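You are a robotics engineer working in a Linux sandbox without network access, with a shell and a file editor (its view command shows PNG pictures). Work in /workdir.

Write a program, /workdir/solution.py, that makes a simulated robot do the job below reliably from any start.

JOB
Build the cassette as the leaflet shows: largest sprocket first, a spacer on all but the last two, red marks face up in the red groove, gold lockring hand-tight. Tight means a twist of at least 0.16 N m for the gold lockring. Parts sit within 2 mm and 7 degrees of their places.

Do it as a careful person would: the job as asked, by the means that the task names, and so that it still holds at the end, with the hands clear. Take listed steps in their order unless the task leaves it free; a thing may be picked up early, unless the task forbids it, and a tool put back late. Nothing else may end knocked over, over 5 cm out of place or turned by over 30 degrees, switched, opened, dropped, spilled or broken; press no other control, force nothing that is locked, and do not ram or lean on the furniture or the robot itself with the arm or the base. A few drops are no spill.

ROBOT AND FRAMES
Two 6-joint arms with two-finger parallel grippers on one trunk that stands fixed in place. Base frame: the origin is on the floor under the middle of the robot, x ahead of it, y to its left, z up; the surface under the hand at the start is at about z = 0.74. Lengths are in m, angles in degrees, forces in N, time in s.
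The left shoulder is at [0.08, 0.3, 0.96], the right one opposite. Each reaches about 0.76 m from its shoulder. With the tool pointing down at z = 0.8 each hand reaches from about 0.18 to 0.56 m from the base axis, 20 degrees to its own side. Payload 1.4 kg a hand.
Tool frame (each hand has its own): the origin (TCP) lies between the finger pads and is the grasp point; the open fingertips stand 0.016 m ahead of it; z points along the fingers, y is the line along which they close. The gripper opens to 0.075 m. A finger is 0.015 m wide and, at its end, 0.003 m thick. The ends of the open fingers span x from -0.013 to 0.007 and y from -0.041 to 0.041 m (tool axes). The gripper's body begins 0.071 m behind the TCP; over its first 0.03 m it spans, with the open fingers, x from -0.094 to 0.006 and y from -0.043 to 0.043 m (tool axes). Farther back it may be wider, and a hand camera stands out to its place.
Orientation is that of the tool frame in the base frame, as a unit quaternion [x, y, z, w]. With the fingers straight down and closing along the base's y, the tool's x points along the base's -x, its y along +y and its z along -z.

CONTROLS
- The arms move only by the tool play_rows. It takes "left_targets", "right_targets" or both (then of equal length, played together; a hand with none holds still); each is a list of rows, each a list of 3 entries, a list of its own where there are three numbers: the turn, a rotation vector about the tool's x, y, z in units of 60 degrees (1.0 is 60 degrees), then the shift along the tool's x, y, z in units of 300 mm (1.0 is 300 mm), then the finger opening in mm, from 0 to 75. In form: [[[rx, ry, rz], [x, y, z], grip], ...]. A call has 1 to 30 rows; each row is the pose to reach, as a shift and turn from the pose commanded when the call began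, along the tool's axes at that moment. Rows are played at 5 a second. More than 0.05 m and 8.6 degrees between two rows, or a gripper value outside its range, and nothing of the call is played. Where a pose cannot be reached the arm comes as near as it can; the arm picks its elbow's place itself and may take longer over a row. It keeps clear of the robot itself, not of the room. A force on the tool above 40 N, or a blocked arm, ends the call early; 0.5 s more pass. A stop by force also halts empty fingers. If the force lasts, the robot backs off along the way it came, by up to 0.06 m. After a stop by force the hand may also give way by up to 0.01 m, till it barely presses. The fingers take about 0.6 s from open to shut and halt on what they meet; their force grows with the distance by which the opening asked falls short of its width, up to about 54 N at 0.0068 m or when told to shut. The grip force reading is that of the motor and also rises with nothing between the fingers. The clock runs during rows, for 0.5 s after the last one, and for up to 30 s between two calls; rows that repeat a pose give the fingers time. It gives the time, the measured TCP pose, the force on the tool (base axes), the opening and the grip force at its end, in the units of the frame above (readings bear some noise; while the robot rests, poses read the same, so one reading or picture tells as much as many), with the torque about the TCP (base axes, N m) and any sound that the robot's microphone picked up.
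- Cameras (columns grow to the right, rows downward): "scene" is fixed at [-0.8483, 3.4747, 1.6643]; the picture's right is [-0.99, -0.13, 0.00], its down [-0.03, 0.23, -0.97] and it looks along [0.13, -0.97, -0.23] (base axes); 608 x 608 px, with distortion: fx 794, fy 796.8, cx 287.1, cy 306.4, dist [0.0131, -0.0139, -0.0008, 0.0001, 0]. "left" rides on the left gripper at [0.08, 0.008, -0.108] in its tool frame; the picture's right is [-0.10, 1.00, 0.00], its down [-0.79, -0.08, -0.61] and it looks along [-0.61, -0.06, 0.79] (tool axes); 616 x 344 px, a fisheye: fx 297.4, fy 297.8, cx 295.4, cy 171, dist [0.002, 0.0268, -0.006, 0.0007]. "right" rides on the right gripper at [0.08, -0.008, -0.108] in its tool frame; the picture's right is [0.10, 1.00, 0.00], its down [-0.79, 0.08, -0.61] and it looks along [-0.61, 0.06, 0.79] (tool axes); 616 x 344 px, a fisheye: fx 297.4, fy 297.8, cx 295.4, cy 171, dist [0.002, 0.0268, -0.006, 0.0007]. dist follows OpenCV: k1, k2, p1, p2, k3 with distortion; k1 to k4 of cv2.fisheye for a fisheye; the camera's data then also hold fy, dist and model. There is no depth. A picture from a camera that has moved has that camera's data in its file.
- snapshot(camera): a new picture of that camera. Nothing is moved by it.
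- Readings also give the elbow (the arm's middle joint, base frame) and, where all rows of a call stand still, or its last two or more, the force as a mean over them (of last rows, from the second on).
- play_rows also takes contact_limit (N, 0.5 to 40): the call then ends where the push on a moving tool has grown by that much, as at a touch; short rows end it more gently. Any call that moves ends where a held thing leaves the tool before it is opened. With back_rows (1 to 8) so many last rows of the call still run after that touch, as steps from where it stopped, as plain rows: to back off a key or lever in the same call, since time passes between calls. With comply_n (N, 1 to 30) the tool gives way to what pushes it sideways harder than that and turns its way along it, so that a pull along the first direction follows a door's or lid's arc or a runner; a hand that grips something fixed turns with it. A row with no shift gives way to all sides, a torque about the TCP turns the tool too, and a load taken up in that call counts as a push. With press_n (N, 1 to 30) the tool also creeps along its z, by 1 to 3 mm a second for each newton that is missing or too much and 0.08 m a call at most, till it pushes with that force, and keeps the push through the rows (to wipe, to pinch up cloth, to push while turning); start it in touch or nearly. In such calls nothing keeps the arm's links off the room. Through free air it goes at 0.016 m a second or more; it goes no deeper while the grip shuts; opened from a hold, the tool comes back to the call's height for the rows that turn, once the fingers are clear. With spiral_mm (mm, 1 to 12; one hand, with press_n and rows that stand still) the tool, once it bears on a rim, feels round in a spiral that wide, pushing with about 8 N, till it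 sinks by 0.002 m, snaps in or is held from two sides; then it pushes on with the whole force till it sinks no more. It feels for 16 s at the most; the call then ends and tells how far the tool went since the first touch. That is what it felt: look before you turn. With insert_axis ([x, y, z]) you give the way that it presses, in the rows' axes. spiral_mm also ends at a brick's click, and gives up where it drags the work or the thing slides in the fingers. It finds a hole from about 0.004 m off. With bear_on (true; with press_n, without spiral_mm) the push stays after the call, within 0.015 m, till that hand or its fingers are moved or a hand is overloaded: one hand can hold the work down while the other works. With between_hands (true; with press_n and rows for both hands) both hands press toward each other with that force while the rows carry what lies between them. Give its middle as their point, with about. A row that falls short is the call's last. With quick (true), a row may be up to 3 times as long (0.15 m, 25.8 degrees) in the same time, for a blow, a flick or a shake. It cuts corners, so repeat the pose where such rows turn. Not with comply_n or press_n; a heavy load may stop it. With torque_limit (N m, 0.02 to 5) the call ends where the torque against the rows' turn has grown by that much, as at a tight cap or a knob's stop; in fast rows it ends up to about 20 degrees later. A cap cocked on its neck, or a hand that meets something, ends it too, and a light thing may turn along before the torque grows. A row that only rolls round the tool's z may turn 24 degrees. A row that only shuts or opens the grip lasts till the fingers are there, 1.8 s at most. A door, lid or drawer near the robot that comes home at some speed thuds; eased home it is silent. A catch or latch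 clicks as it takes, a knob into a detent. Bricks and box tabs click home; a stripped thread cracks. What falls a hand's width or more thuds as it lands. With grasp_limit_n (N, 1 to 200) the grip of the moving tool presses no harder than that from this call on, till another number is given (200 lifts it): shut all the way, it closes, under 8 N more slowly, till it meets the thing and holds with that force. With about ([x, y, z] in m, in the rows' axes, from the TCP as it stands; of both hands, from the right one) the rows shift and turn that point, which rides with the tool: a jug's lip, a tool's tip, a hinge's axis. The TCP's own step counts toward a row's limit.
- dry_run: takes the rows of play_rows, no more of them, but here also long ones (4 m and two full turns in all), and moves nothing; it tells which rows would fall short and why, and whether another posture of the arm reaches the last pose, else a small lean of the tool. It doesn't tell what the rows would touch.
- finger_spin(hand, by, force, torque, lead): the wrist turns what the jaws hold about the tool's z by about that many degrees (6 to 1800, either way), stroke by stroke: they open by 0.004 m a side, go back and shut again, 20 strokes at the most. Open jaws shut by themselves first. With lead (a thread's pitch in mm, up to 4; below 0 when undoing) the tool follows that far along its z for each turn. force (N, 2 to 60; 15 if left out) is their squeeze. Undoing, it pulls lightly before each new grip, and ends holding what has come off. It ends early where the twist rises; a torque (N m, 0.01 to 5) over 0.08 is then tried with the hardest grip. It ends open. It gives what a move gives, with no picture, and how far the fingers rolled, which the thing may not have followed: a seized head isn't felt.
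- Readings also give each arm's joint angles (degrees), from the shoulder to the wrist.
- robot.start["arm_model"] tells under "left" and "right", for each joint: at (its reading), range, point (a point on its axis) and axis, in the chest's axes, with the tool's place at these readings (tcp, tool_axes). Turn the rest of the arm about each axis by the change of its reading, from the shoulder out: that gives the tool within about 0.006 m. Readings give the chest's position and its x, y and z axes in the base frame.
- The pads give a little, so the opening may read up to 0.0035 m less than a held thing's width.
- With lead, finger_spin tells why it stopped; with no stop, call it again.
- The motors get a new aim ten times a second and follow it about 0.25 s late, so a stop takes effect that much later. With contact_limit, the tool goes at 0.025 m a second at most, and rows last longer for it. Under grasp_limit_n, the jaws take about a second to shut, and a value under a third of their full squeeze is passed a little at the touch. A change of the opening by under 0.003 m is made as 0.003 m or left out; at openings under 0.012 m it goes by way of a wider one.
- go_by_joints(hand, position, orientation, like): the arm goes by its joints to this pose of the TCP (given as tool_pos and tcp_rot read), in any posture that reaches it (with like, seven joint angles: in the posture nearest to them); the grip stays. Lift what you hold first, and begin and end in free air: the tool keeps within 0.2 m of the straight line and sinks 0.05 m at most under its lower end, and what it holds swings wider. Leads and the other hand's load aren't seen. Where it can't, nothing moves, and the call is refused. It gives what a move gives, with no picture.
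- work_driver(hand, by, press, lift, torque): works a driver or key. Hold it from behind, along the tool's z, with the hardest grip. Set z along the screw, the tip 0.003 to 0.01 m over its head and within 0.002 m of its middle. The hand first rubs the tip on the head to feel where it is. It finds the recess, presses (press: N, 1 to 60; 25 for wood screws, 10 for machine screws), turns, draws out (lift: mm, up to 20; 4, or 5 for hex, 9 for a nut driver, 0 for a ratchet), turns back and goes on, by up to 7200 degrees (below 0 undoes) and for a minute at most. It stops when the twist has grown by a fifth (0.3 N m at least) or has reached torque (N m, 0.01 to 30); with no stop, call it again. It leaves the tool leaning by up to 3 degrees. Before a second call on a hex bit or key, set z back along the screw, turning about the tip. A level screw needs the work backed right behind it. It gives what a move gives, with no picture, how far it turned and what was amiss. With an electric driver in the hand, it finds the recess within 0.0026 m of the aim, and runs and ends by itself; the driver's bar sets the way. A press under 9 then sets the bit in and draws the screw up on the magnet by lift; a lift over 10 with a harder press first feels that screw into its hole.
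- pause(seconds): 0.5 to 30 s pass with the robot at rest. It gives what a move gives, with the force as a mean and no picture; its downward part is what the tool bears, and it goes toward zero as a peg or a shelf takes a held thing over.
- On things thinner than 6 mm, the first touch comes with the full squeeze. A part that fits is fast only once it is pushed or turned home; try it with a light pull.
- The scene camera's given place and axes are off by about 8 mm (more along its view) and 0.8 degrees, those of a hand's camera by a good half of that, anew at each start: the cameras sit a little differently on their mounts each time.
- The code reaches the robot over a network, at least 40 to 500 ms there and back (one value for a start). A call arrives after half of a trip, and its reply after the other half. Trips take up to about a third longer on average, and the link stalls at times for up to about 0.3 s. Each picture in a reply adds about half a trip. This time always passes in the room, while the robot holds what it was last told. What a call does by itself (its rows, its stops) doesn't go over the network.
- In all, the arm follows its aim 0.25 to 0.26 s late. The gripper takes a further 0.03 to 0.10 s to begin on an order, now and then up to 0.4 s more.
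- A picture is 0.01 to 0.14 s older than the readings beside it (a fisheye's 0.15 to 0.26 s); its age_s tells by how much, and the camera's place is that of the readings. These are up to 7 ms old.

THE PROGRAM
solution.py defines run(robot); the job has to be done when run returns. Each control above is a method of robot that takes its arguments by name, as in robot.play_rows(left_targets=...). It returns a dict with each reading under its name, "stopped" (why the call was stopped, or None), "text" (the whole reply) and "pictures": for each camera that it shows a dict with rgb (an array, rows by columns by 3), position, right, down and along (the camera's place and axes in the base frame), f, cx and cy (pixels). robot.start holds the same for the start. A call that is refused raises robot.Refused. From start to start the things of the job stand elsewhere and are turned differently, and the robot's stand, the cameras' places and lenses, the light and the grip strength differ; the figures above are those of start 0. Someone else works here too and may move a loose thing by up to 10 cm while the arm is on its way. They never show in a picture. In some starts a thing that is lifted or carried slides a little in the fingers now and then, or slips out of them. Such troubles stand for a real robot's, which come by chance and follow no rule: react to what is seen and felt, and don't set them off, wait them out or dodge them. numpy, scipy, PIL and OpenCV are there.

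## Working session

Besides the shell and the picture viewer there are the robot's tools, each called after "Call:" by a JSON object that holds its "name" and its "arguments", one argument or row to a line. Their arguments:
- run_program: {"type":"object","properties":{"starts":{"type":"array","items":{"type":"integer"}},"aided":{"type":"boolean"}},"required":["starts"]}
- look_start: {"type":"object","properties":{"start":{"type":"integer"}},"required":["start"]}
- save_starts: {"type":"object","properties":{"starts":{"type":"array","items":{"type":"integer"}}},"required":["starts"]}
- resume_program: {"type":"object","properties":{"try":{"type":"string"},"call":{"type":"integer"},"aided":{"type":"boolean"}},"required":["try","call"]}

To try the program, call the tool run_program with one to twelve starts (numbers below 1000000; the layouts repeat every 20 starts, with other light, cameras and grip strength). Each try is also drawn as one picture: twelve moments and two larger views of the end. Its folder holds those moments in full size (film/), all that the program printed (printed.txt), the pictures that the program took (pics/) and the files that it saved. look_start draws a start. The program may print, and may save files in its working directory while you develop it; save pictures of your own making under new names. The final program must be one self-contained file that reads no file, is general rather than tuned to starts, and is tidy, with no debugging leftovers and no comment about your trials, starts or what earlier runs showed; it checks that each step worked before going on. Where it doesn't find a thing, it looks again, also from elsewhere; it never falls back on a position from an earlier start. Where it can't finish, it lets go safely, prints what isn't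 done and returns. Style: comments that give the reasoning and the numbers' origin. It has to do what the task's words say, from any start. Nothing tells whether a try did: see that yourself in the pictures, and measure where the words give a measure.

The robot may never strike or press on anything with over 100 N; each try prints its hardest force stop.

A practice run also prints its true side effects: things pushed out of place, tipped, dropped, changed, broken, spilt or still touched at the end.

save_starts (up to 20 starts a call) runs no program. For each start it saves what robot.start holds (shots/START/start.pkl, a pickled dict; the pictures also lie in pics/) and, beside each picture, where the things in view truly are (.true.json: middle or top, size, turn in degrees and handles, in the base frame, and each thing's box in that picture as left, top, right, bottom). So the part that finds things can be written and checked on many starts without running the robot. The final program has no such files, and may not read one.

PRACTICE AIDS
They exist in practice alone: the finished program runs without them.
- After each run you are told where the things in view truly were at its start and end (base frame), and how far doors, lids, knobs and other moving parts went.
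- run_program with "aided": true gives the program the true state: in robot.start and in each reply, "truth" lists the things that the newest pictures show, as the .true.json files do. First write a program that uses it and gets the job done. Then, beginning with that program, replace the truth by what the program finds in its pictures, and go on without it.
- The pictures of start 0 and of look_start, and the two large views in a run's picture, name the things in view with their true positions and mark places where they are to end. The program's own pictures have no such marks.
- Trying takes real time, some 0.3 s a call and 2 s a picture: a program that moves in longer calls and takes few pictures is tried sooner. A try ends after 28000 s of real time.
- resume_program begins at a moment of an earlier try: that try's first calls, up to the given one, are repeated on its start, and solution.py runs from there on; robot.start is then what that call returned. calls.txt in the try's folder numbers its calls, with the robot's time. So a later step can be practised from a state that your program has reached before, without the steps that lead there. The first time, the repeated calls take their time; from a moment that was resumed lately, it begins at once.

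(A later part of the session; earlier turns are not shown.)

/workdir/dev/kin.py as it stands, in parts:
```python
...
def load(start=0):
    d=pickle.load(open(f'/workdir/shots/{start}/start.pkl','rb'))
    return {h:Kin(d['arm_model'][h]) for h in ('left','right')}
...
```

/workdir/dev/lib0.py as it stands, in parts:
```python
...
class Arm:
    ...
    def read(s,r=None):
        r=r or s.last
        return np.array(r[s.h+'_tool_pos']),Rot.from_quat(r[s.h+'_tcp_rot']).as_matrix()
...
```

Call:
{"name": "run_program", "arguments": {
  "starts": [13]
}}

```text
start 13: the program ran to its end; ended at 78 s after 48 calls; force stops 0; side effects: none; picture: runs/006_start13/film.png
truly, at the start (base frame, m): thirty-two-tooth sprocket middle [0.536, 0.215, 0.822], turned -90.0 degrees; cassette spacer middle [0.346, 0.092, 0.763], turned -90.0 degrees; twenty-eight-tooth sprocket middle [0.516, -0.275, 0.814], turned -90.0 degrees; cassette spacer middle [0.421, 0.092, 0.763], turned -90.0 degrees; twenty-four-tooth sprocket middle [0.466, 0.215, 0.806], turned -90.0 degrees; cassette spacer middle [0.496, 0.092, 0.763], turned -90.0 degrees; twenty-one-tooth sprocket middle [0.436, -0.275, 0.8], turned -90.0 degrees; cassette spacer middle [0.346, -0.152, 0.763], turned -90.0 degrees; eighteen-tooth sprocket middle [0.401, 0.214, 0.795], turned -90.0 degrees; cassette spacer middle [0.421, -0.152, 0.763], turned -90.0 degrees; sixteen-tooth sprocket middle [0.361, -0.277, 0.791], turned -90.0 degrees; cassette spacer middle [0.496, -0.152, 0.763], turned -90.0 degrees; fourteen-tooth sprocket middle [0.341, 0.213, 0.787], turned -90.0 degrees; twelve-tooth sprocket middle [0.356, 0.012, 0.764], turned -90.0 degrees; gold lockring middle [0.356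, -0.072, 0.764], turned -90.0 degrees; red t-shirt middle [0.458, -0.576, 0.77], its own corners (two of the hem, then the upper outer ends) [[0.551, -0.503, 0.743], [0.414, -0.539, 0.742], [0.418, -0.559, 0.754], [0.541, -0.587, 0.741]], the middle of its top edge [0.398, -0.611, 0.745], 19% lying open
truly, at the end (base frame, m): thirty-two-tooth sprocket middle [0.536, 0.215, 0.822], turned -90.0 degrees; cassette spacer middle [0.346, 0.092, 0.763], turned -90.0 degrees; twenty-eight-tooth sprocket middle [0.516, -0.275, 0.814], turned -90.0 degrees; cassette spacer middle [0.421, 0.092, 0.763], turned -90.0 degrees; twenty-four-tooth sprocket middle [0.466, 0.215, 0.806], turned -90.0 degrees; cassette spacer middle [0.496, 0.092, 0.763], turned -90.0 degrees; twenty-one-tooth sprocket middle [0.436, -0.275, 0.8], turned -90.0 degrees; eighteen-tooth sprocket middle [0.401, 0.214, 0.795], turned -90.0 degrees; sixteen-tooth sprocket middle [0.361, -0.277, 0.791], turned -90.0 degrees; fourteen-tooth sprocket middle [0.341, 0.213, 0.787], turned -90.0 degrees; twelve-tooth sprocket middle [0.356, 0.012, 0.764], turned -90.0 degrees; gold lockring middle [0.356, -0.072, 0.764], turned -90.0 degrees; hub stand middle [0.501, -0.03, 0.835], turned -90.0 degrees; cassette parts board middle [0.446, -0.03, 0.758], turned -90.0 degrees; cassette leaflet middle [0.716, -0.03, 0.873], turned -90.0 degrees
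1.4, -0.1] q [16.2, 19.3, 0.0, 89.1, 71.8, 90.1, 16.0] open 0.0 []
look [ 0.22 -0.25  0.88] -> [ 0.22 -0.25  0.88] tcp [ 0.345 -0.236  0.832] z [ 0.61 -0.27 -0.75] [ 30.   5.   0. 145.   3. 122.  -0.] 0.0
right jcmd [ 0.3449 -0.2358  0.8319] err [ 0.8 -0.8 -1. ] [ 0.2  0.6 -0.2] F [0.0, 0.4, 1.2] q [30.0, 5.2, 0.0, 144.1, 3.7, 121.8, -0.2]
look [ 0.29 -0.25  0.93] -> [ 0.29 -0.25  0.93] tcp [ 0.409 -0.238  0.868] z [ 0.48 -0.17 -0.86] [ 19.  11.   0. 121.  22. 108.   0.] 0.0
right jcmd [ 0.4091 -0.2377  0.8685] err [ 0.7 -1.   1.4] [-0.1 -0.3  0. ] F [-3.1, -0.7, 0.7] q [18.5, 11.1, 0.0, 121.3, 22.3, 108.4, -0.2]
look [ 0.36 -0.25  0.98] -> [ 0.36 -0.25  0.98] tcp [ 0.474 -0.238  0.909] z [ 0.39 -0.12 -0.91] [ 13.  24.   0.  93.  42. 102.   0.] 0.0
right jcmd [ 0.4738 -0.2384  0.9089] err [-0.2 -1.1  1.3] [-0.2 -0.3  0.1] F [-1.2, -0.6, -0.1] q [13.2, 23.3, 0.0, 93.3, 41.9, 102.2, -0.2]
right jcmd [ 0.33 -0.25  0.97] err [ 1.8  0.1 -0.9] [-0.3  0.1  0.5] F [-0.1, -0.1, 0.0] q [9.3, 10.7, 0.0, 95.4, 74.1, 90.4, 8.8]
left jcmd [0.48 0.15 1.06] err [ 0.1 -0.3 -1.8] [0.4 0.4 0.1] F [0.3, 0.2, -0.3] q [22.7, -2.3, 0.0, 146.5, -53.7, 112.7, 89.7]
look [ 0.44 -0.1   1.06] -> [ 0.44 -0.1   1.06] tcp [0.507 0.015 1.04 ] z [ 0.17  0.73 -0.66] [25. 57.  0. 14. 74. 54. -5.] 0.0
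right jcmd [0.5068 0.0152 1.0405] err [-0.  -0.9  1.1] [-0.1 -0.1 -0.4] F [-1.0, 0.5, -0.5] q [25.2, 55.1, 0.0, 17.9, 72.1, 54.2, -4.8]
look [ 0.44 -0.05  1.16] -> [ 0.44 -0.05  1.16] tcp [0.497 0.071 1.145] z [ 0.62  0.53 -0.58] [ 44.  47.   0.  14.  65.  93. -36.] 0.1
right jcmd [0.4967 0.0711 1.1445] err [ 0.3 -0.7 -2.6] [ 0.   0.5 -0.1] F [0.4, 0.4, 0.7] q [43.6, 47.7, 0.0, 12.9, 65.3, 92.7, -36.1]
left jcmd [0.48 0.15 1.06] err [-1.4 -0.9 -4.6] [-0.2  0.2 -0.2] F [-0.7, -0.7, -0.6] q [30.7, -4.5, 0.0, 137.4, -42.7, 120.3, 0.4]
look [ 0.44 -0.1   1.06] -> [ 0.44 -0.1   1.06] tcp [0.507 0.015 1.04 ] z [ 0.17  0.73 -0.66] [25. 57.  0. 14. 74. 54. -5.] 0.0
right jcmd [0.5068 0.0152 1.0405] err [-0.8  0.1  1.3] [-0.1 -0.4  0. ] F [0.6, -0.1, 0.1] q [25.3, 54.2, 0.0, 19.7, 71.1, 54.2, -5.2]
left cmd [0.48 0.15 1.06] err [-0.9 -0.1 -2.4] [-0.2  0.2  0. ] F [0.8, 0.1, -0.1] q [30.6, -4.6, 0.0, 137.0, -42.3, 120.6, 0.2] open 0.0 []
left cmd [0.48 0.15 1.06] err [-1.1  0.  -2.1] [0.2 0.2 0. ] F [-0.3, 0.0, 0.4] q [30.7, -4.8, 0.0, 137.0, -42.1, 120.7, 0.0] open 0.0748 []
left jcmd [0.48 0.15 1.06] err [-0.7  0.5  1.6] [-0.3 -0.3 -0.4] F [0.2, 0.4, 0.3] q [37.3, 6.6, 0.0, 137.1, -54.0, 126.9, -89.9]
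```

```bash
cd /workdir; cat > dev/vis.py <<'E'
import numpy as np,cv2,pickle,json
from scipy.spatial.transform import Rotation as Rot
def proj_c(P,pic,fs=1.0):
    r=np.hypot(P[...,0],P[...,1]);th=np.arctan2(r,P[...,2]);k=pic['dist'];t2=th*th
    td=th*(1+t2*(k[0]+t2*(k[1]+t2*(k[2]+t2*k[3]))));s=td/np.maximum(r,1e-12)*fs
    return np.stack([pic['f']*s*P[...,0]+pic['cx'],pic['fy']*s*P[...,1]+pic['cy']],-1)
def rays(uv,pic):
    uv=np.asarray(uv,float);x=(uv[...,0]-pic['cx'])/pic['f'];y=(uv[...,1]-pic['cy'])/pic['fy'];td=np.hypot(x,y);th=td.copy();k=pic['dist']
    for _ in range(8):
        t2=th*th;th=td/(1+t2*(k[0]+t2*(k[1]+t2*(k[2]+t2*k[3]))))
    s=np.sin(th)/np.maximum(td,1e-12)
    return np.stack([x*s,y*s,np.cos(th)],-1)
def campose(pic):
    R=np.c_[pic['right'],pic['down'],pic['along']];u,_,vt=np.linalg.svd(R)
    return np.array(pic['position'],float),u@vt
def loadpic(f):
    r=pickle.load(open(f,'rb'));c=list(r['pictures'])[0]
    return r['pictures'][c]
def loadpng(f):
    p=json.load(open(f[:-4]+'.json'));p['rgb']=cv2.imread(f)[...,::-1].copy();return p
def save(f,rgb): cv2.imwrite(f,np.ascontiguousarray(rgb[...,::-1]))
def rect(pic,o,ex,ey,half,n,pose=None):
    "orthographic resampling of plane through o"
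    c,R=pose or campose(pic);g=np.linspace(-half,half,n)
    P=np.array(o)+g[None,:,None]*np.array(ex)+g[:,None,None]*np.array(ey)
    uv=proj_c((P-c)@R,pic).astype(np.float32)
    return cv2.remap(pic['rgb'],uv[...,0],uv[...,1],cv2.INTER_CUBIC)
def zoom(pic,target,half,n,up=(0,0,1),pose=None):
    c,R=pose or campose(pic);d=np.array(target)-c;d/=np.linalg.norm(d);ex=np.cross(d,up);ex/=np.linalg.norm(ex)
    return rect(pic,target,ex,np.cross(d,ex),half,n,pose)
def grid(ims,cols):
    h=max(i.shape[0] for i in ims);w=max(i.shape[1] for i in ims)
    M=np.zeros(((len(ims)+cols-1)//cols*h,cols*w,3),np.uint8)
    for k,i in enumerate(ims):M[k//cols*h:k//cols*h+i.shape[0],k%cols*w:k%cols*w+i.shape[1]]=i
    return M
E
ls runs/006_start13/*.pkl | wc -l; python3 - <<'E'
import sys;sys.path.insert(0,'dev')
from vis import *
import glob
fs=sorted(glob.glob('runs/006_start13/a*.pkl'))
r=pickle.load(open(fs[0],'rb'));print(r.keys())
P=[loadpic(f) for f in fs]
ims=[]
for p in P[:6]:
    z=zoom(p,[0.501,-0.03,0.90],0.055,480);ims.append((255*(z/255.)**0.6).astype(np.uint8))
save('view/a.png',grid(ims,3))
E
```

```text
21
dict_keys(['stopped', 'text', 'taken', 'pictures'])
```

View /workdir/view/a.png

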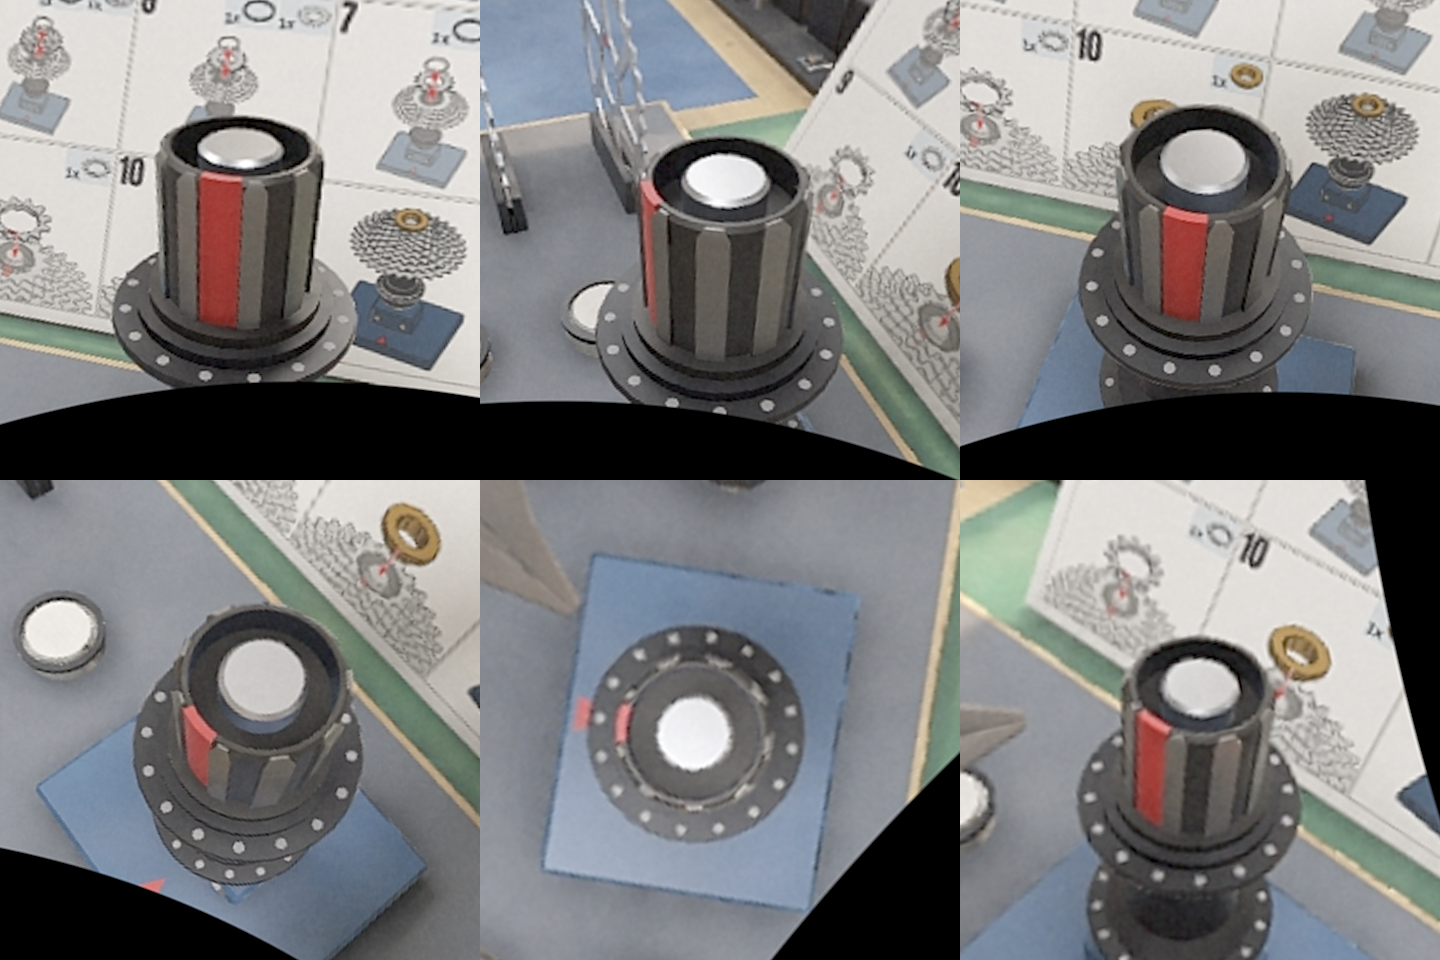

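```bash
cd /workdir; python3 - <<'E'
import sys;sys.path.insert(0,'dev')
from vis import *
import glob
fs=sorted(glob.glob('runs/006_start13/a*.pkl'))
P=[loadpic(f) for f in fs]
G=lambda z:(255*(z/255.)**0.7).astype(np.uint8)
ims=[G(zoom(P[7],[0.346,-0.152,0.763],0.035,400,up=(1,0,0))),G(zoom(P[7],[0.356,-0.072,0.763],0.035,400,up=(1,0,0))),G(zoom(P[6],[0.356,0.012,0.763],0.035,400,up=(1,0,0))),
G(zoom(P[11],[0.356,-0.072,0.763],0.035,400)),G(zoom(P[11],[0.346,-0.152,0.763],0.035,400)),
G(zoom(P[11],[0.361,-0.277,0.791],0.05,400)),G(zoom(P[12],[0.436,-0.275,0.80],0.06,400)),G(zoom(P[7],[0.361,-0.277,0.785],0.05,400))]
for i,j in ((14,0),(16,0),(17,0),(20,0)):
    ims.append(G(zoom(P[i],[0.42,0.15,1.06],0.11,400)))
save('view/a.png',grid(ims,4))
E
```

```text
(no output)
```

View /workdir/view/a.png

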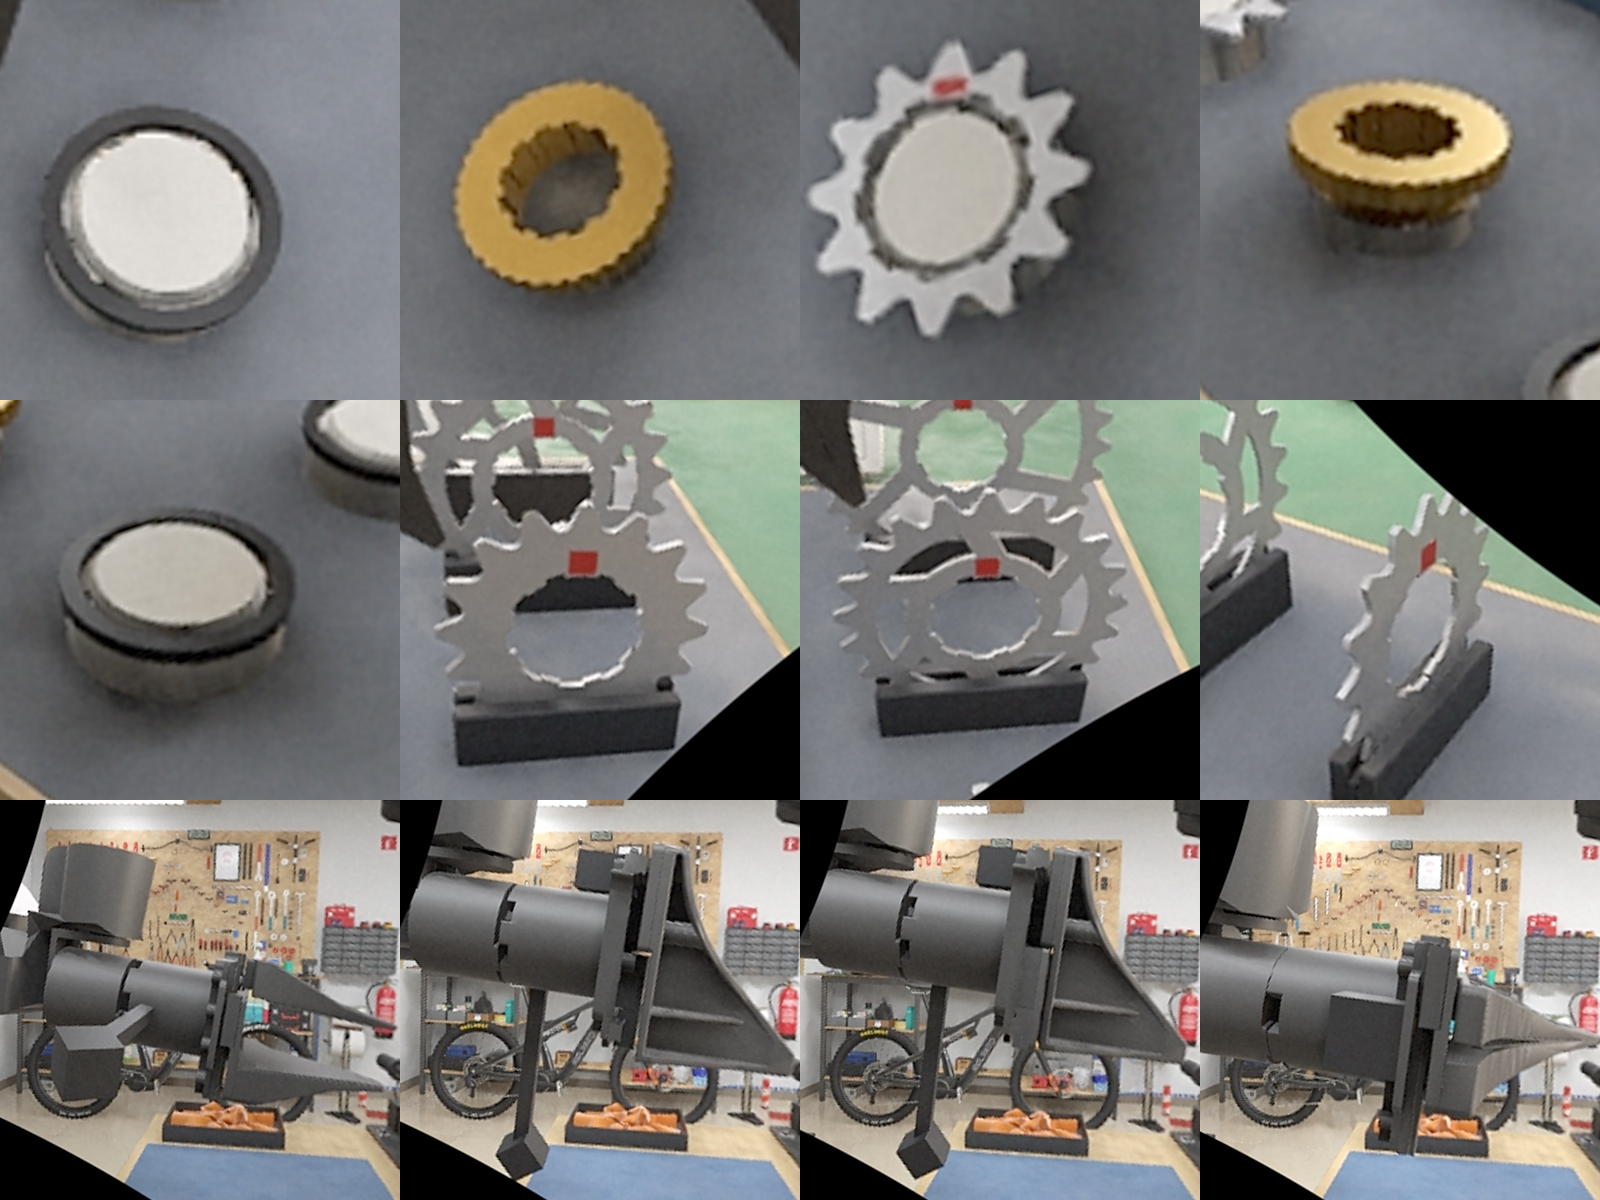

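```bash
cd /workdir; cat > dev/fit0.py <<'E'
from vis import *
from scipy.optimize import least_squares
from scipy.ndimage import map_coordinates
def circle(c,r,n,a0=0,a1=2*np.pi):
    a=np.linspace(a0,a1,n,endpoint=False)+0.01
    return np.array(c)+r*np.c_[np.cos(a),np.sin(a),0*a],np.c_[-np.sin(a),np.cos(a),0*a]
def line(a,b,n):
    a=np.array(a,float);b=np.array(b,float);t=(np.arange(n)+.5)/n
    return a+(b-a)*t[:,None],np.tile((b-a)/np.linalg.norm(b-a),(n,1))
def prep(pic):
    if 'lin' not in pic:
        im=pic['rgb'].astype(np.float32);pic['lin']=im
        b=cv2.GaussianBlur(np.sqrt(im+8),(0,0),1.3)
        gx=cv2.Sobel(b,-1,1,0)/8;gy=cv2.Sobel(b,-1,0,1)/8
        a=(gx*gx-gy*gy).sum(2);c=(2*gx*gy).sum(2);m=(gx*gx+gy*gy).sum(2)+0.15**2
        pic['fld']=np.dstack([a/m,c/m]);pic['fldb']=cv2.GaussianBlur(pic['fld'],(0,0),1.5)
def uvn(P,T,pic,pose):
    c,R=pose;u=proj_c((P-c)@R,pic);t=proj_c((P+T*1e-4-c)@R,pic)-u;t/=np.linalg.norm(t,axis=-1,keepdims=True)+1e-12
    return u,np.stack([t[...,1],-t[...,0]],-1)
def score(P,T,pic,pose,key='fldb'):
    u,n=uvn(P,T,pic,pose);F=pic[key];i=np.round(u).astype(int);ok=(i[:,0]>0)&(i[:,0]<615)&(i[:,1]>0)&(i[:,1]<343)
    f=F[i[ok,1],i[ok,0]];n=n[ok]
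    return (f[:,0]*(n[:,0]**2-n[:,1]**2)+f[:,1]*2*n[:,0]*n[:,1]).sum()
def edges(pic,u,n,rng,pol=None):
    s=np.arange(-rng-1.5,rng+1.51,0.25);t=np.c_[-n[:,1],n[:,0]]
    pr=0
    for k in (-.8,0,.8):
        q=(u[:,None]+s[None,:,None]*n[:,None]+k*t[:,None]).astype(np.float32)
        pr=pr+cv2.remap(pic['lin'],q[...,0],q[...,1],cv2.INTER_CUBIC)/3
    d=pr[:,6:]-pr[:,:-6];s=s[3:-3];m=np.linalg.norm(d,axis=2)
    if pol is not None: m=np.where(pol[:,None]*d.sum(2)>=0,m,0)
    w=m*np.exp(-.5*(s/rng/0.8)**2)
    pk=np.zeros_like(m,bool);pk[:,1:-1]=(m[:,1:-1]>=m[:,:-2])&(m[:,1:-1]>m[:,2:])
    k=np.clip(np.argmax(w*pk,1),1,len(s)-2);I=np.arange(len(u));a,b,c=m[I,k-1],m[I,k],m[I,k+1]
    off=s[k]+0.25*np.clip(0.5*(a-c)/np.minimum(a-2*b+c,-1e-6),-1,1)
    ok=pk[I,k]&(b>12)&(u[:,0]>4)&(u[:,0]<611)&(u[:,1]>4)&(u[:,1]<339)
    return off,ok,b
def apply(pose,x): return pose[0]+x[:3]/1000,Rot.from_rotvec(np.radians(x[3:6])).as_matrix()@pose[1]
def coarse(P,T,pic,pose,rng=6):
    best=(-1,pose)
    for a in np.arange(-rng,rng+.1,.6):
        for b in np.arange(-rng,rng+.1,.6):
            for c in (-3,-1.5,0,1.5,3):
                ps=(pose[0],pose[1]@Rot.from_rotvec(np.radians([a,b,c])).as_matrix());s=score(P,T,pic,ps)
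                if s>best[0]:best=(s,ps)
    return best[1]
def refine(P,T,pic,pose,rngs=(8,6,4,3,2,2),pol=None):
    for rng in rngs:
        u,n=uvn(P,T,pic,pose);off,ok,b=edges(pic,u,n,rng,pol);tg=u+off[:,None]*n
        def f(x):
            c,R=apply(pose,x);return np.r_[((proj_c((P[ok]-c)@R,pic)-tg[ok])*n[ok]).sum(1),x*0.02]
        r=least_squares(f,np.zeros(6),loss='cauchy',f_scale=rng/4);pose=apply(pose,r.x)
    return pose,(np.abs(r.fun[:-6])<.6).sum(),ok.sum()
def overlay(pic,P,pose,scale=2,col=(0,255,0),im=None):
    if im is None: im=cv2.resize(pic['rgb'],None,fx=scale,fy=scale,interpolation=cv2.INTER_CUBIC)
    for q in proj_c((P-pose[0])@pose[1],pic):
        x,y=np.round((q+.5)*scale-.5).astype(int)
        if 0<=x<im.shape[1] and 0<=y<im.shape[0]: im[y,x]=col
    return im
E
cat > dev/map0.py <<'E'
from fit0 import *
G0=dict(pegr=15.7,pegz=765.5,px0=-155,px1=-80,px2=-5,py=122,plx=55,ply=65,plz=764,capr=8.7,capz=919,holer=25.5,holez=875,hr=1.25,flr=29,bx0=-200,bx1=90,by=300,bz=752,fs=1)
def model(g,hub):
    L=[]
    for x in (g['px0'],g['px1'],g['px2']):
        for y in (-g['py'],g['py']): L.append(circle([x,y,g['pegz']],g['pegr'],30))
    X,Y,Z=g['plx'],g['ply'],g['plz']
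    C=[[-X,-Y,Z],[X,-Y,Z],[X,Y,Z],[-X,Y,Z]]
    for i in range(4):L.append(line(C[i],C[(i+1)%4],25))
    L.append(circle([0,0,g['capz']],g['capr'],30))
    for k in range(16):
        a=k*np.pi/8;L.append(circle([g['holer']*np.cos(a),g['holer']*np.sin(a),g['holez']],g['hr'],4))
    L.append(circle([0,0,g['holez']],g['flr'],30))
    P=np.vstack([l[0] for l in L])/1000+[hub[0],hub[1],0];T=np.vstack([l[1] for l in L])
    return P,T
if __name__=='__main__':
    import glob
    fs=sorted(glob.glob('/workdir/runs/006_start13/a*.pkl'))[:14]
    P,T=model(G0,(0.501,-0.03));ims=[];out=[]
    for f in fs:
        pic=loadpic(f);prep(pic);p0=campose(pic);p=coarse(P,T,pic,p0);p,a,b=refine(P,T,pic,p)
        print(f[-7:],a,b,((p[0]-p0[0])*1000).round(1),np.degrees(Rot.from_matrix(p[1]@p0[1].T).as_rotvec()).round(1))
        ims.append(overlay(pic,P,p,1.5));out.append(p)
    save('/workdir/view/a.png',grid([ims[i] for i in (3,4,5,6,9,10)],2))
    pickle.dump(out,open('/tmp/poses.pkl','wb'))
E
cd dev; time python3 map0.py
```

```text
a01.pkl 45 93 [3.8 7.6 6.2] [-4.3  4.  -1.2]
a02.pkl 62 121 [-5.5  1.6 -5.6] [ 1.2 -3.4 -0.7]
a03.pkl 62 136 [-3.8  3.4 -5. ] [-2.8 -1.   0.8]
a04.pkl 85 148 [ -3.2   0.5 -12. ] [-0.7 -1.9  0.5]
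a05.pkl 197 373 [ 0.3 12.3  6.7] [-2.7 -1.5  2.8]
a06.pkl 135 314 [-10.3  -3.1   5.5] [-2.  -2.9  1.2]
a07.pkl 124 266 [-3.3 -4.4 -0.7] [-2.2 -1.6  2.8]
a08.pkl 90 209 [-1.6 -2.7  3.8] [-2.3 -0.5  2.7]
a09.pkl 131 282 [-2.1 -1.4  2.9] [-2.5 -0.9  2.7]
a10.pkl 188 365 [ 1.4 -7.8 -2.8] [-1.1 -0.6  3.5]
a11.pkl 182 376 [-0.9 -4.   3.2] [-2.  -0.5  3.2]
a12.pkl 134 298 [-4.1 -5.2 10.6] [-3.3  0.2  1.1]
a13.pkl 163 327 [ 0.6 -3.4  1.9] [-2.2  0.3  2.1]
a14.pkl 153 289 [-0.8 -4.3 -2.3] [-2.  -0.4  2.6]
real	0m4.643s
user	0m4.531s
sys	0m0.201s
```

View /workdir/view/a.png

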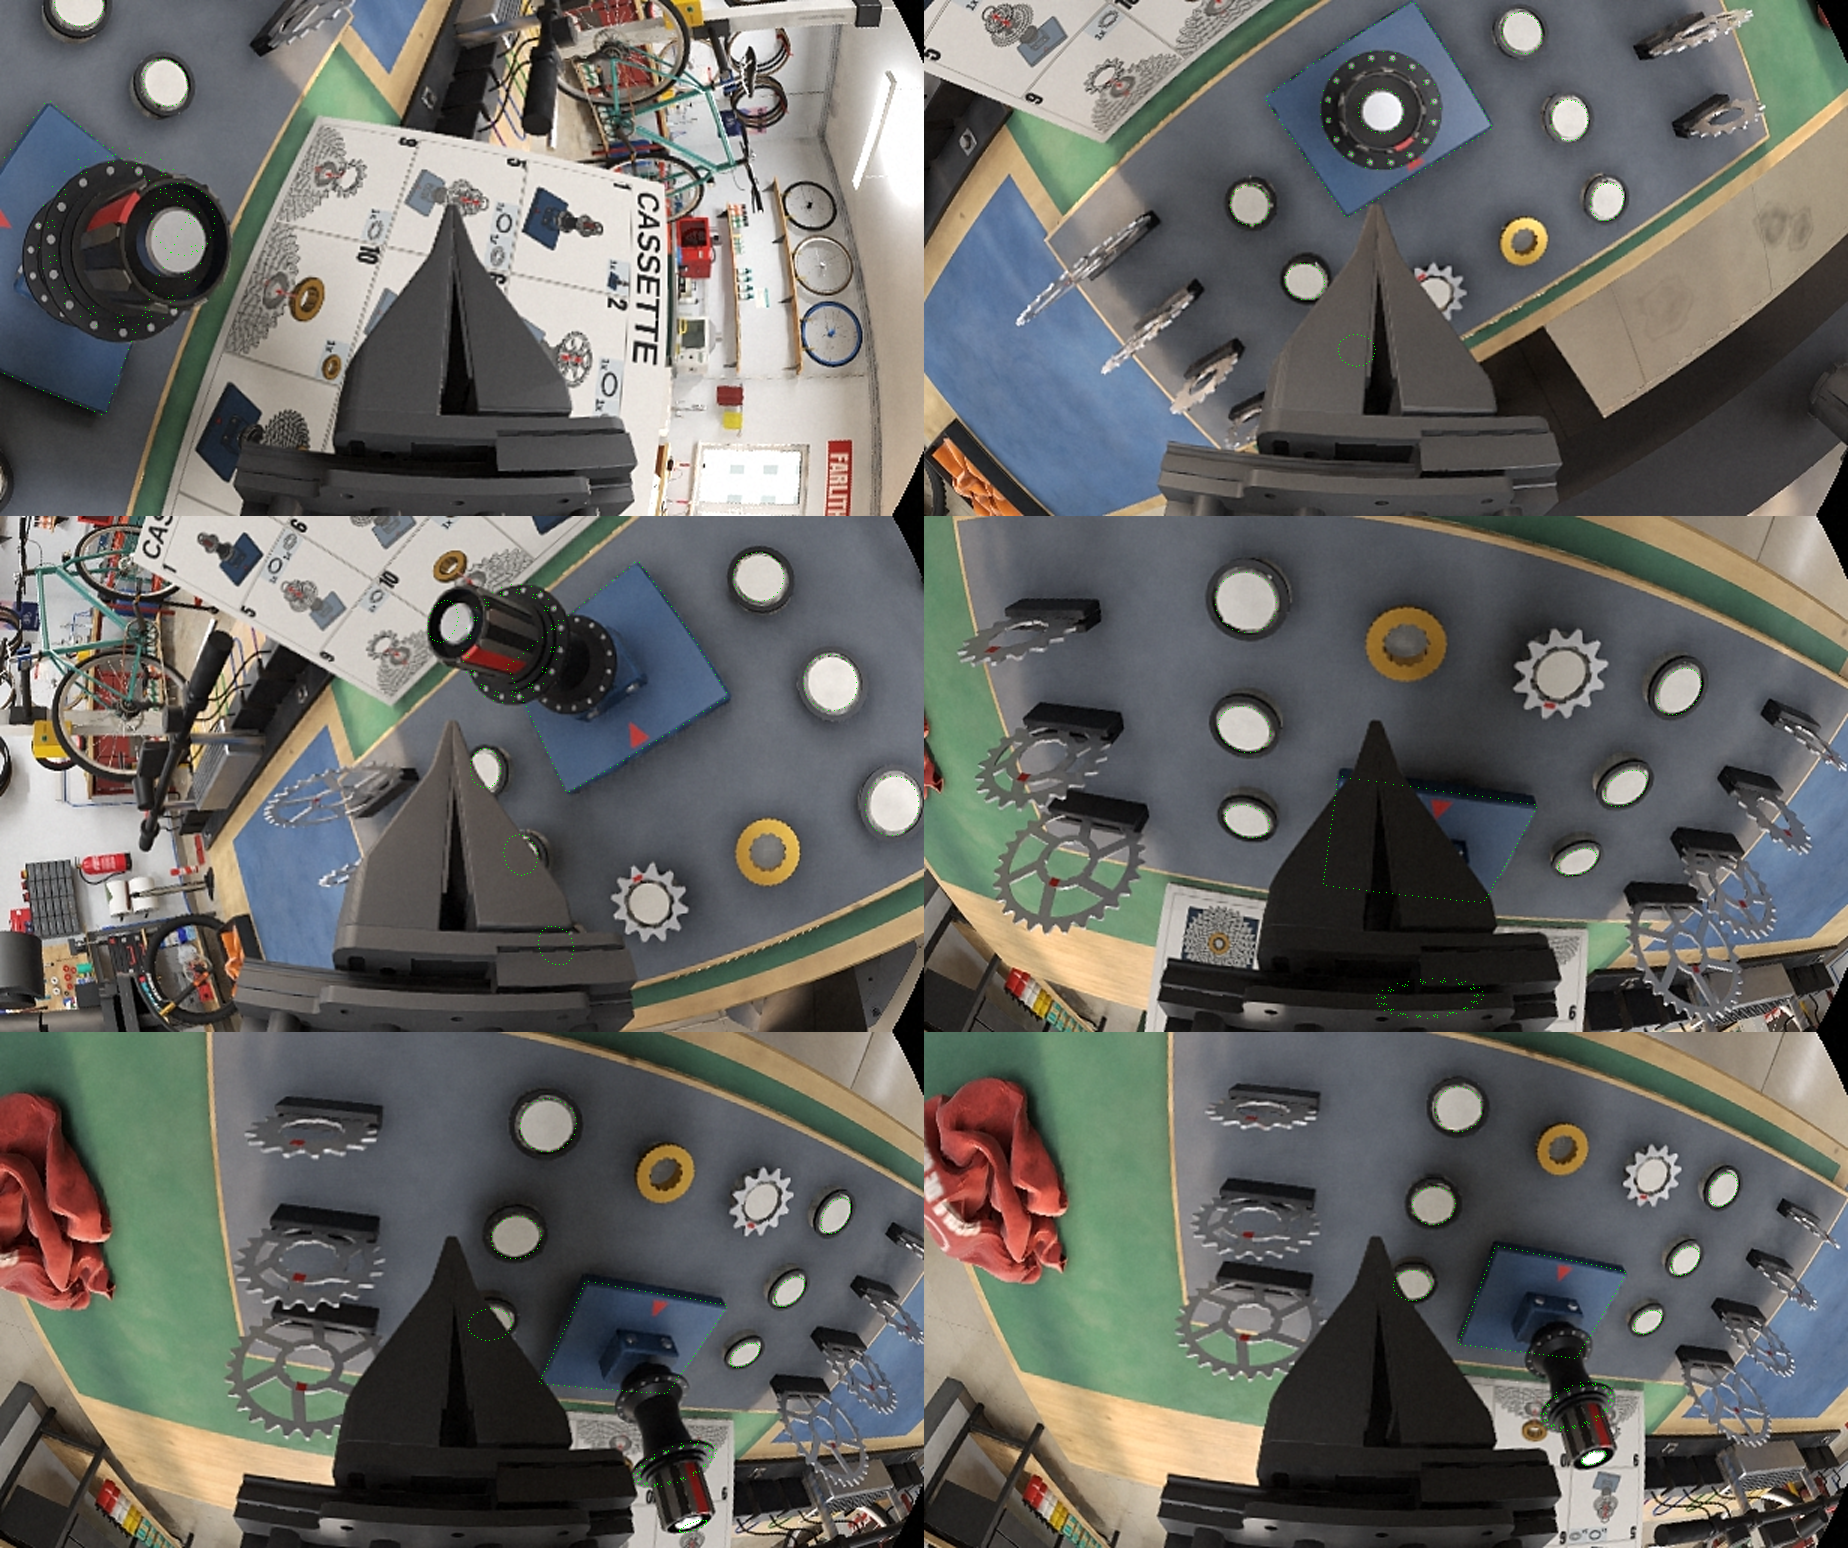

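```bash
cd /workdir/dev; cat > map1.py <<'E'
from fit0 import *
import glob
G0=dict(pegr=15.2,pegz=765.5,px0=-155,px1=-80,px2=-5,py=122,plx=55,ply=65,plz=764,capr=8.7,capz=919,holer=25.5,holez=869,hr=1.2,flr=29,fs=1000,gw=4.2,gr=16.2,gtop=917,gbot=878,lowz=812,lowr=25.5,rimr=15.2,rimz=918)
FIX=('px0','py','pegz','px2','lowz','lowr')
def model(g,hub,c):
    L=[];c=(c-[hub[0],hub[1],0])*1000;az=np.arctan2(c[1],c[0])
    for x in (g['px0'],g['px1'],g['px2']):
        for y in (-g['py'],g['py']): L.append(circle([x,y,g['pegz']],g['pegr'],30)+(-1,))
    X,Y,Z=g['plx'],g['ply'],g['plz']
    C=[[-X,-Y,Z],[X,-Y,Z],[X,Y,Z],[-X,Y,Z]]
    for i in range(4):L.append(line(C[i],C[(i+1)%4],25)+(0,))
    L.append(circle([0,0,g['capz']],g['capr'],30,az+1.3,az+2*np.pi-1.3)+(-1,))
    for k in range(-4,5):
        a=(k+np.round(az/(np.pi/8)))*np.pi/8;L.append(circle([g['holer']*np.cos(a),g['holer']*np.sin(a),g['holez']],g['hr'],6)+(-1,))
    for sg in (-1,1): L.append(line([-g['gr'],sg*g['gw'],g['gbot']+2],[-g['gr'],sg*g['gw'],g['gtop']-2],15)+(0,))
    P=np.vstack([l[0] for l in L])/1000+[hub[0],hub[1],0];T=np.vstack([l[1] for l in L])
    return P,T,np.concatenate([[l[2]]*len(l[0]) for l in L])
fs=sorted(glob.glob('/workdir/runs/006_start13/a*.pkl'))[:14];hub=(0.501,-0.03)
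pics=[loadpic(f) for f in fs];poses=pickle.load(open('/tmp/poses.pkl','rb'))
for i,pic in enumerate(pics):
    prep(pic)
    if i<6:
        p0=campose(pic);P,T,pol=model(G0,hub,p0[0]);poses[i]=refine(P,T,pic,coarse(P,T,pic,p0),pol=None)[0]
g=dict(G0);keys=[k for k in g if k not in FIX and k not in('gtop','gbot','rimr','rimz','flr')]
for rng in (5,4,3,2,2,1.5,1.5):
    obs=[]
    for pic,ps in zip(pics,poses):
        P,T,pol=model(g,hub,ps[0]);u,n=uvn(P,T,pic,ps);off,ok,b=edges(pic,u,n,rng,-pol*0);obs.append((u+off[:,None]*n,n,ok))
    def f(x):
        gg=dict(g);gg.update({k:g[k]+x[j] for j,k in enumerate(keys)});o=[]
        for i,(pic,ps,(tg,n,ok)) in enumerate(zip(pics,poses,obs)):
            P,_,_=model(gg,hub,ps[0]);c,R=apply(ps,x[len(keys)+6*i:][:6]);o.append(((proj_c((P[ok]-c)@R,pic,(gg['fs']-g['fs'])/1000+1)-tg[ok])*n[ok]).sum(1))
        return np.r_[np.concatenate(o),x*0.01]
    r=least_squares(f,np.zeros(len(keys)+6*len(pics)),loss='cauchy',f_scale=rng/4,max_nfev=6)
    for pic in pics:
        k=1+r.x[keys.index('fs')]/1000;pic['f']*=k;pic['fy']*=k
    g.update({k:g[k]+r.x[j] for j,k in enumerate(keys)});poses=[apply(ps,r.x[len(keys)+6*i:][:6]) for i,ps in enumerate(poses)]
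    print(rng,np.median(np.abs(r.fun)),{k:round(g[k],2) for k in keys} if rng<2 else '')
for pic,p in zip(pics,poses):
    p0=campose(pic);print(((p[0]-p0[0])*1000).round(1),np.degrees(Rot.from_matrix(p[1]@p0[1].T).as_rotvec()).round(1))
pickle.dump((g,poses,pics[0]['f']),open('/tmp/map1.pkl','wb'))
ims=[]
for i in (0,1,2,3):
    pic,ps=pics[i],poses[i];c=ps[0];d=c[:2]-hub;d/=np.linalg.norm(d)
    im=rect(pic,[*hub,0.895],[-d[1],d[0],0],[0,0,-1],0.035,560,ps);im=(255*(im/255.)**.6).astype(np.uint8)
    for z in range(860,931,5): im[int((930-z)*8)%560,270:290 if z%10 else 300]=(0,255,0)
    ims.append(im)
save('/workdir/view/a.png',grid(ims[:3],3))
E
time python3 map1.py 2>&1 | sed 's/np.float64//g'
```

```text
5 0.573901455149666 
4 0.483811541361719 
3 0.37963640934749643 
2 0.29124904102882515 
2 0.2747454243483328 
1.5 0.23973406768262465 {'pegr': (15.04), 'px1': (-79.88), 'plx': (53.07), 'ply': (63.38), 'plz': (767.86), 'capr': (8.16), 'capz': (919.45), 'holer': (26.14), 'holez': (874.13), 'hr': (1.14), 'fs': (1009.04), 'gw': (4.13), 'gr': (16.09)}
1.5 0.23612005572381384 {'pegr': (15.03), 'px1': (-79.9), 'plx': (53.08), 'ply': (63.38), 'plz': (767.86), 'capr': (8.22), 'capz': (919.39), 'holer': (26.12), 'holez': (874.32), 'hr': (1.2), 'fs': (1008.42), 'gw': (4.12), 'gr': (16.14)}
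[ 7.7  2.  -6.9] [-0.4  0.6  0.2]
[ 0.9 12.7 -7.8] [-0.4 -1.7 -0.2]
[-8.5  6.3 -3.8] [-3.  -1.5 -1.5]
[ -3.3   0.2 -12.6] [-0.6 -1.6  0.7]
[ 5.8 -4.9  7.6] [-0.  -0.6  2.4]
[-9.1  2.3  7.9] [-3.  -2.7  0.6]
[-3.6 -5.3  0.8] [-2.  -1.5  2.9]
[-3.2 -5.   1.4] [-1.9 -1.3  3.2]
[-3.6 -5.3  1. ] [-1.9 -1.4  3.2]
[-2.9 -4.6  4.1] [-1.9 -0.8  3.2]
[-3.4 -4.1  4.9] [-2.  -0.8  3.2]
[-2.  -5.3  6.6] [-3.  -0.3  1.7]
[-3.  -4.3  6. ] [-2.7 -0.1  2.3]
[-2.2 -3.7  7.5] [-2.7  0.4  2.4]
real	0m37.067s
user	0m41.252s
sys	0m0.220s
```

```bash
cd /workdir/dev; cat > /tmp/t.py <<'E'
import sys;sys.path.insert(0,'/workdir/dev')
src=open('/workdir/dev/map1.py').read().split('pics=[')[0];exec(src)
g,poses,f=pickle.load(open('/tmp/map1.pkl','rb'))
ims=[]
for i in (0,1,2,3,4,5):
    pic=loadpic(fs[i]);pic['fy']*=f/pic['f'];pic['f']=f;pic['rgb']=(255*(pic['rgb']/255.)**.6).astype(np.uint8)
    P,T,_=model(g,hub,poses[i][0]);im=overlay(pic,P,poses[i],3)
    u=proj_c((np.array([*hub,0.895])-poses[i][0])@poses[i][1],pic)*3;x,y=np.clip(u-240,0,[616*3-480,344*3-480]).astype(int)
    ims.append(im[y:y+480,x:x+480])
save('/workdir/view/a.png',grid(ims,3))
E
python3 /tmp/t.py
```

```text
(no output)
```

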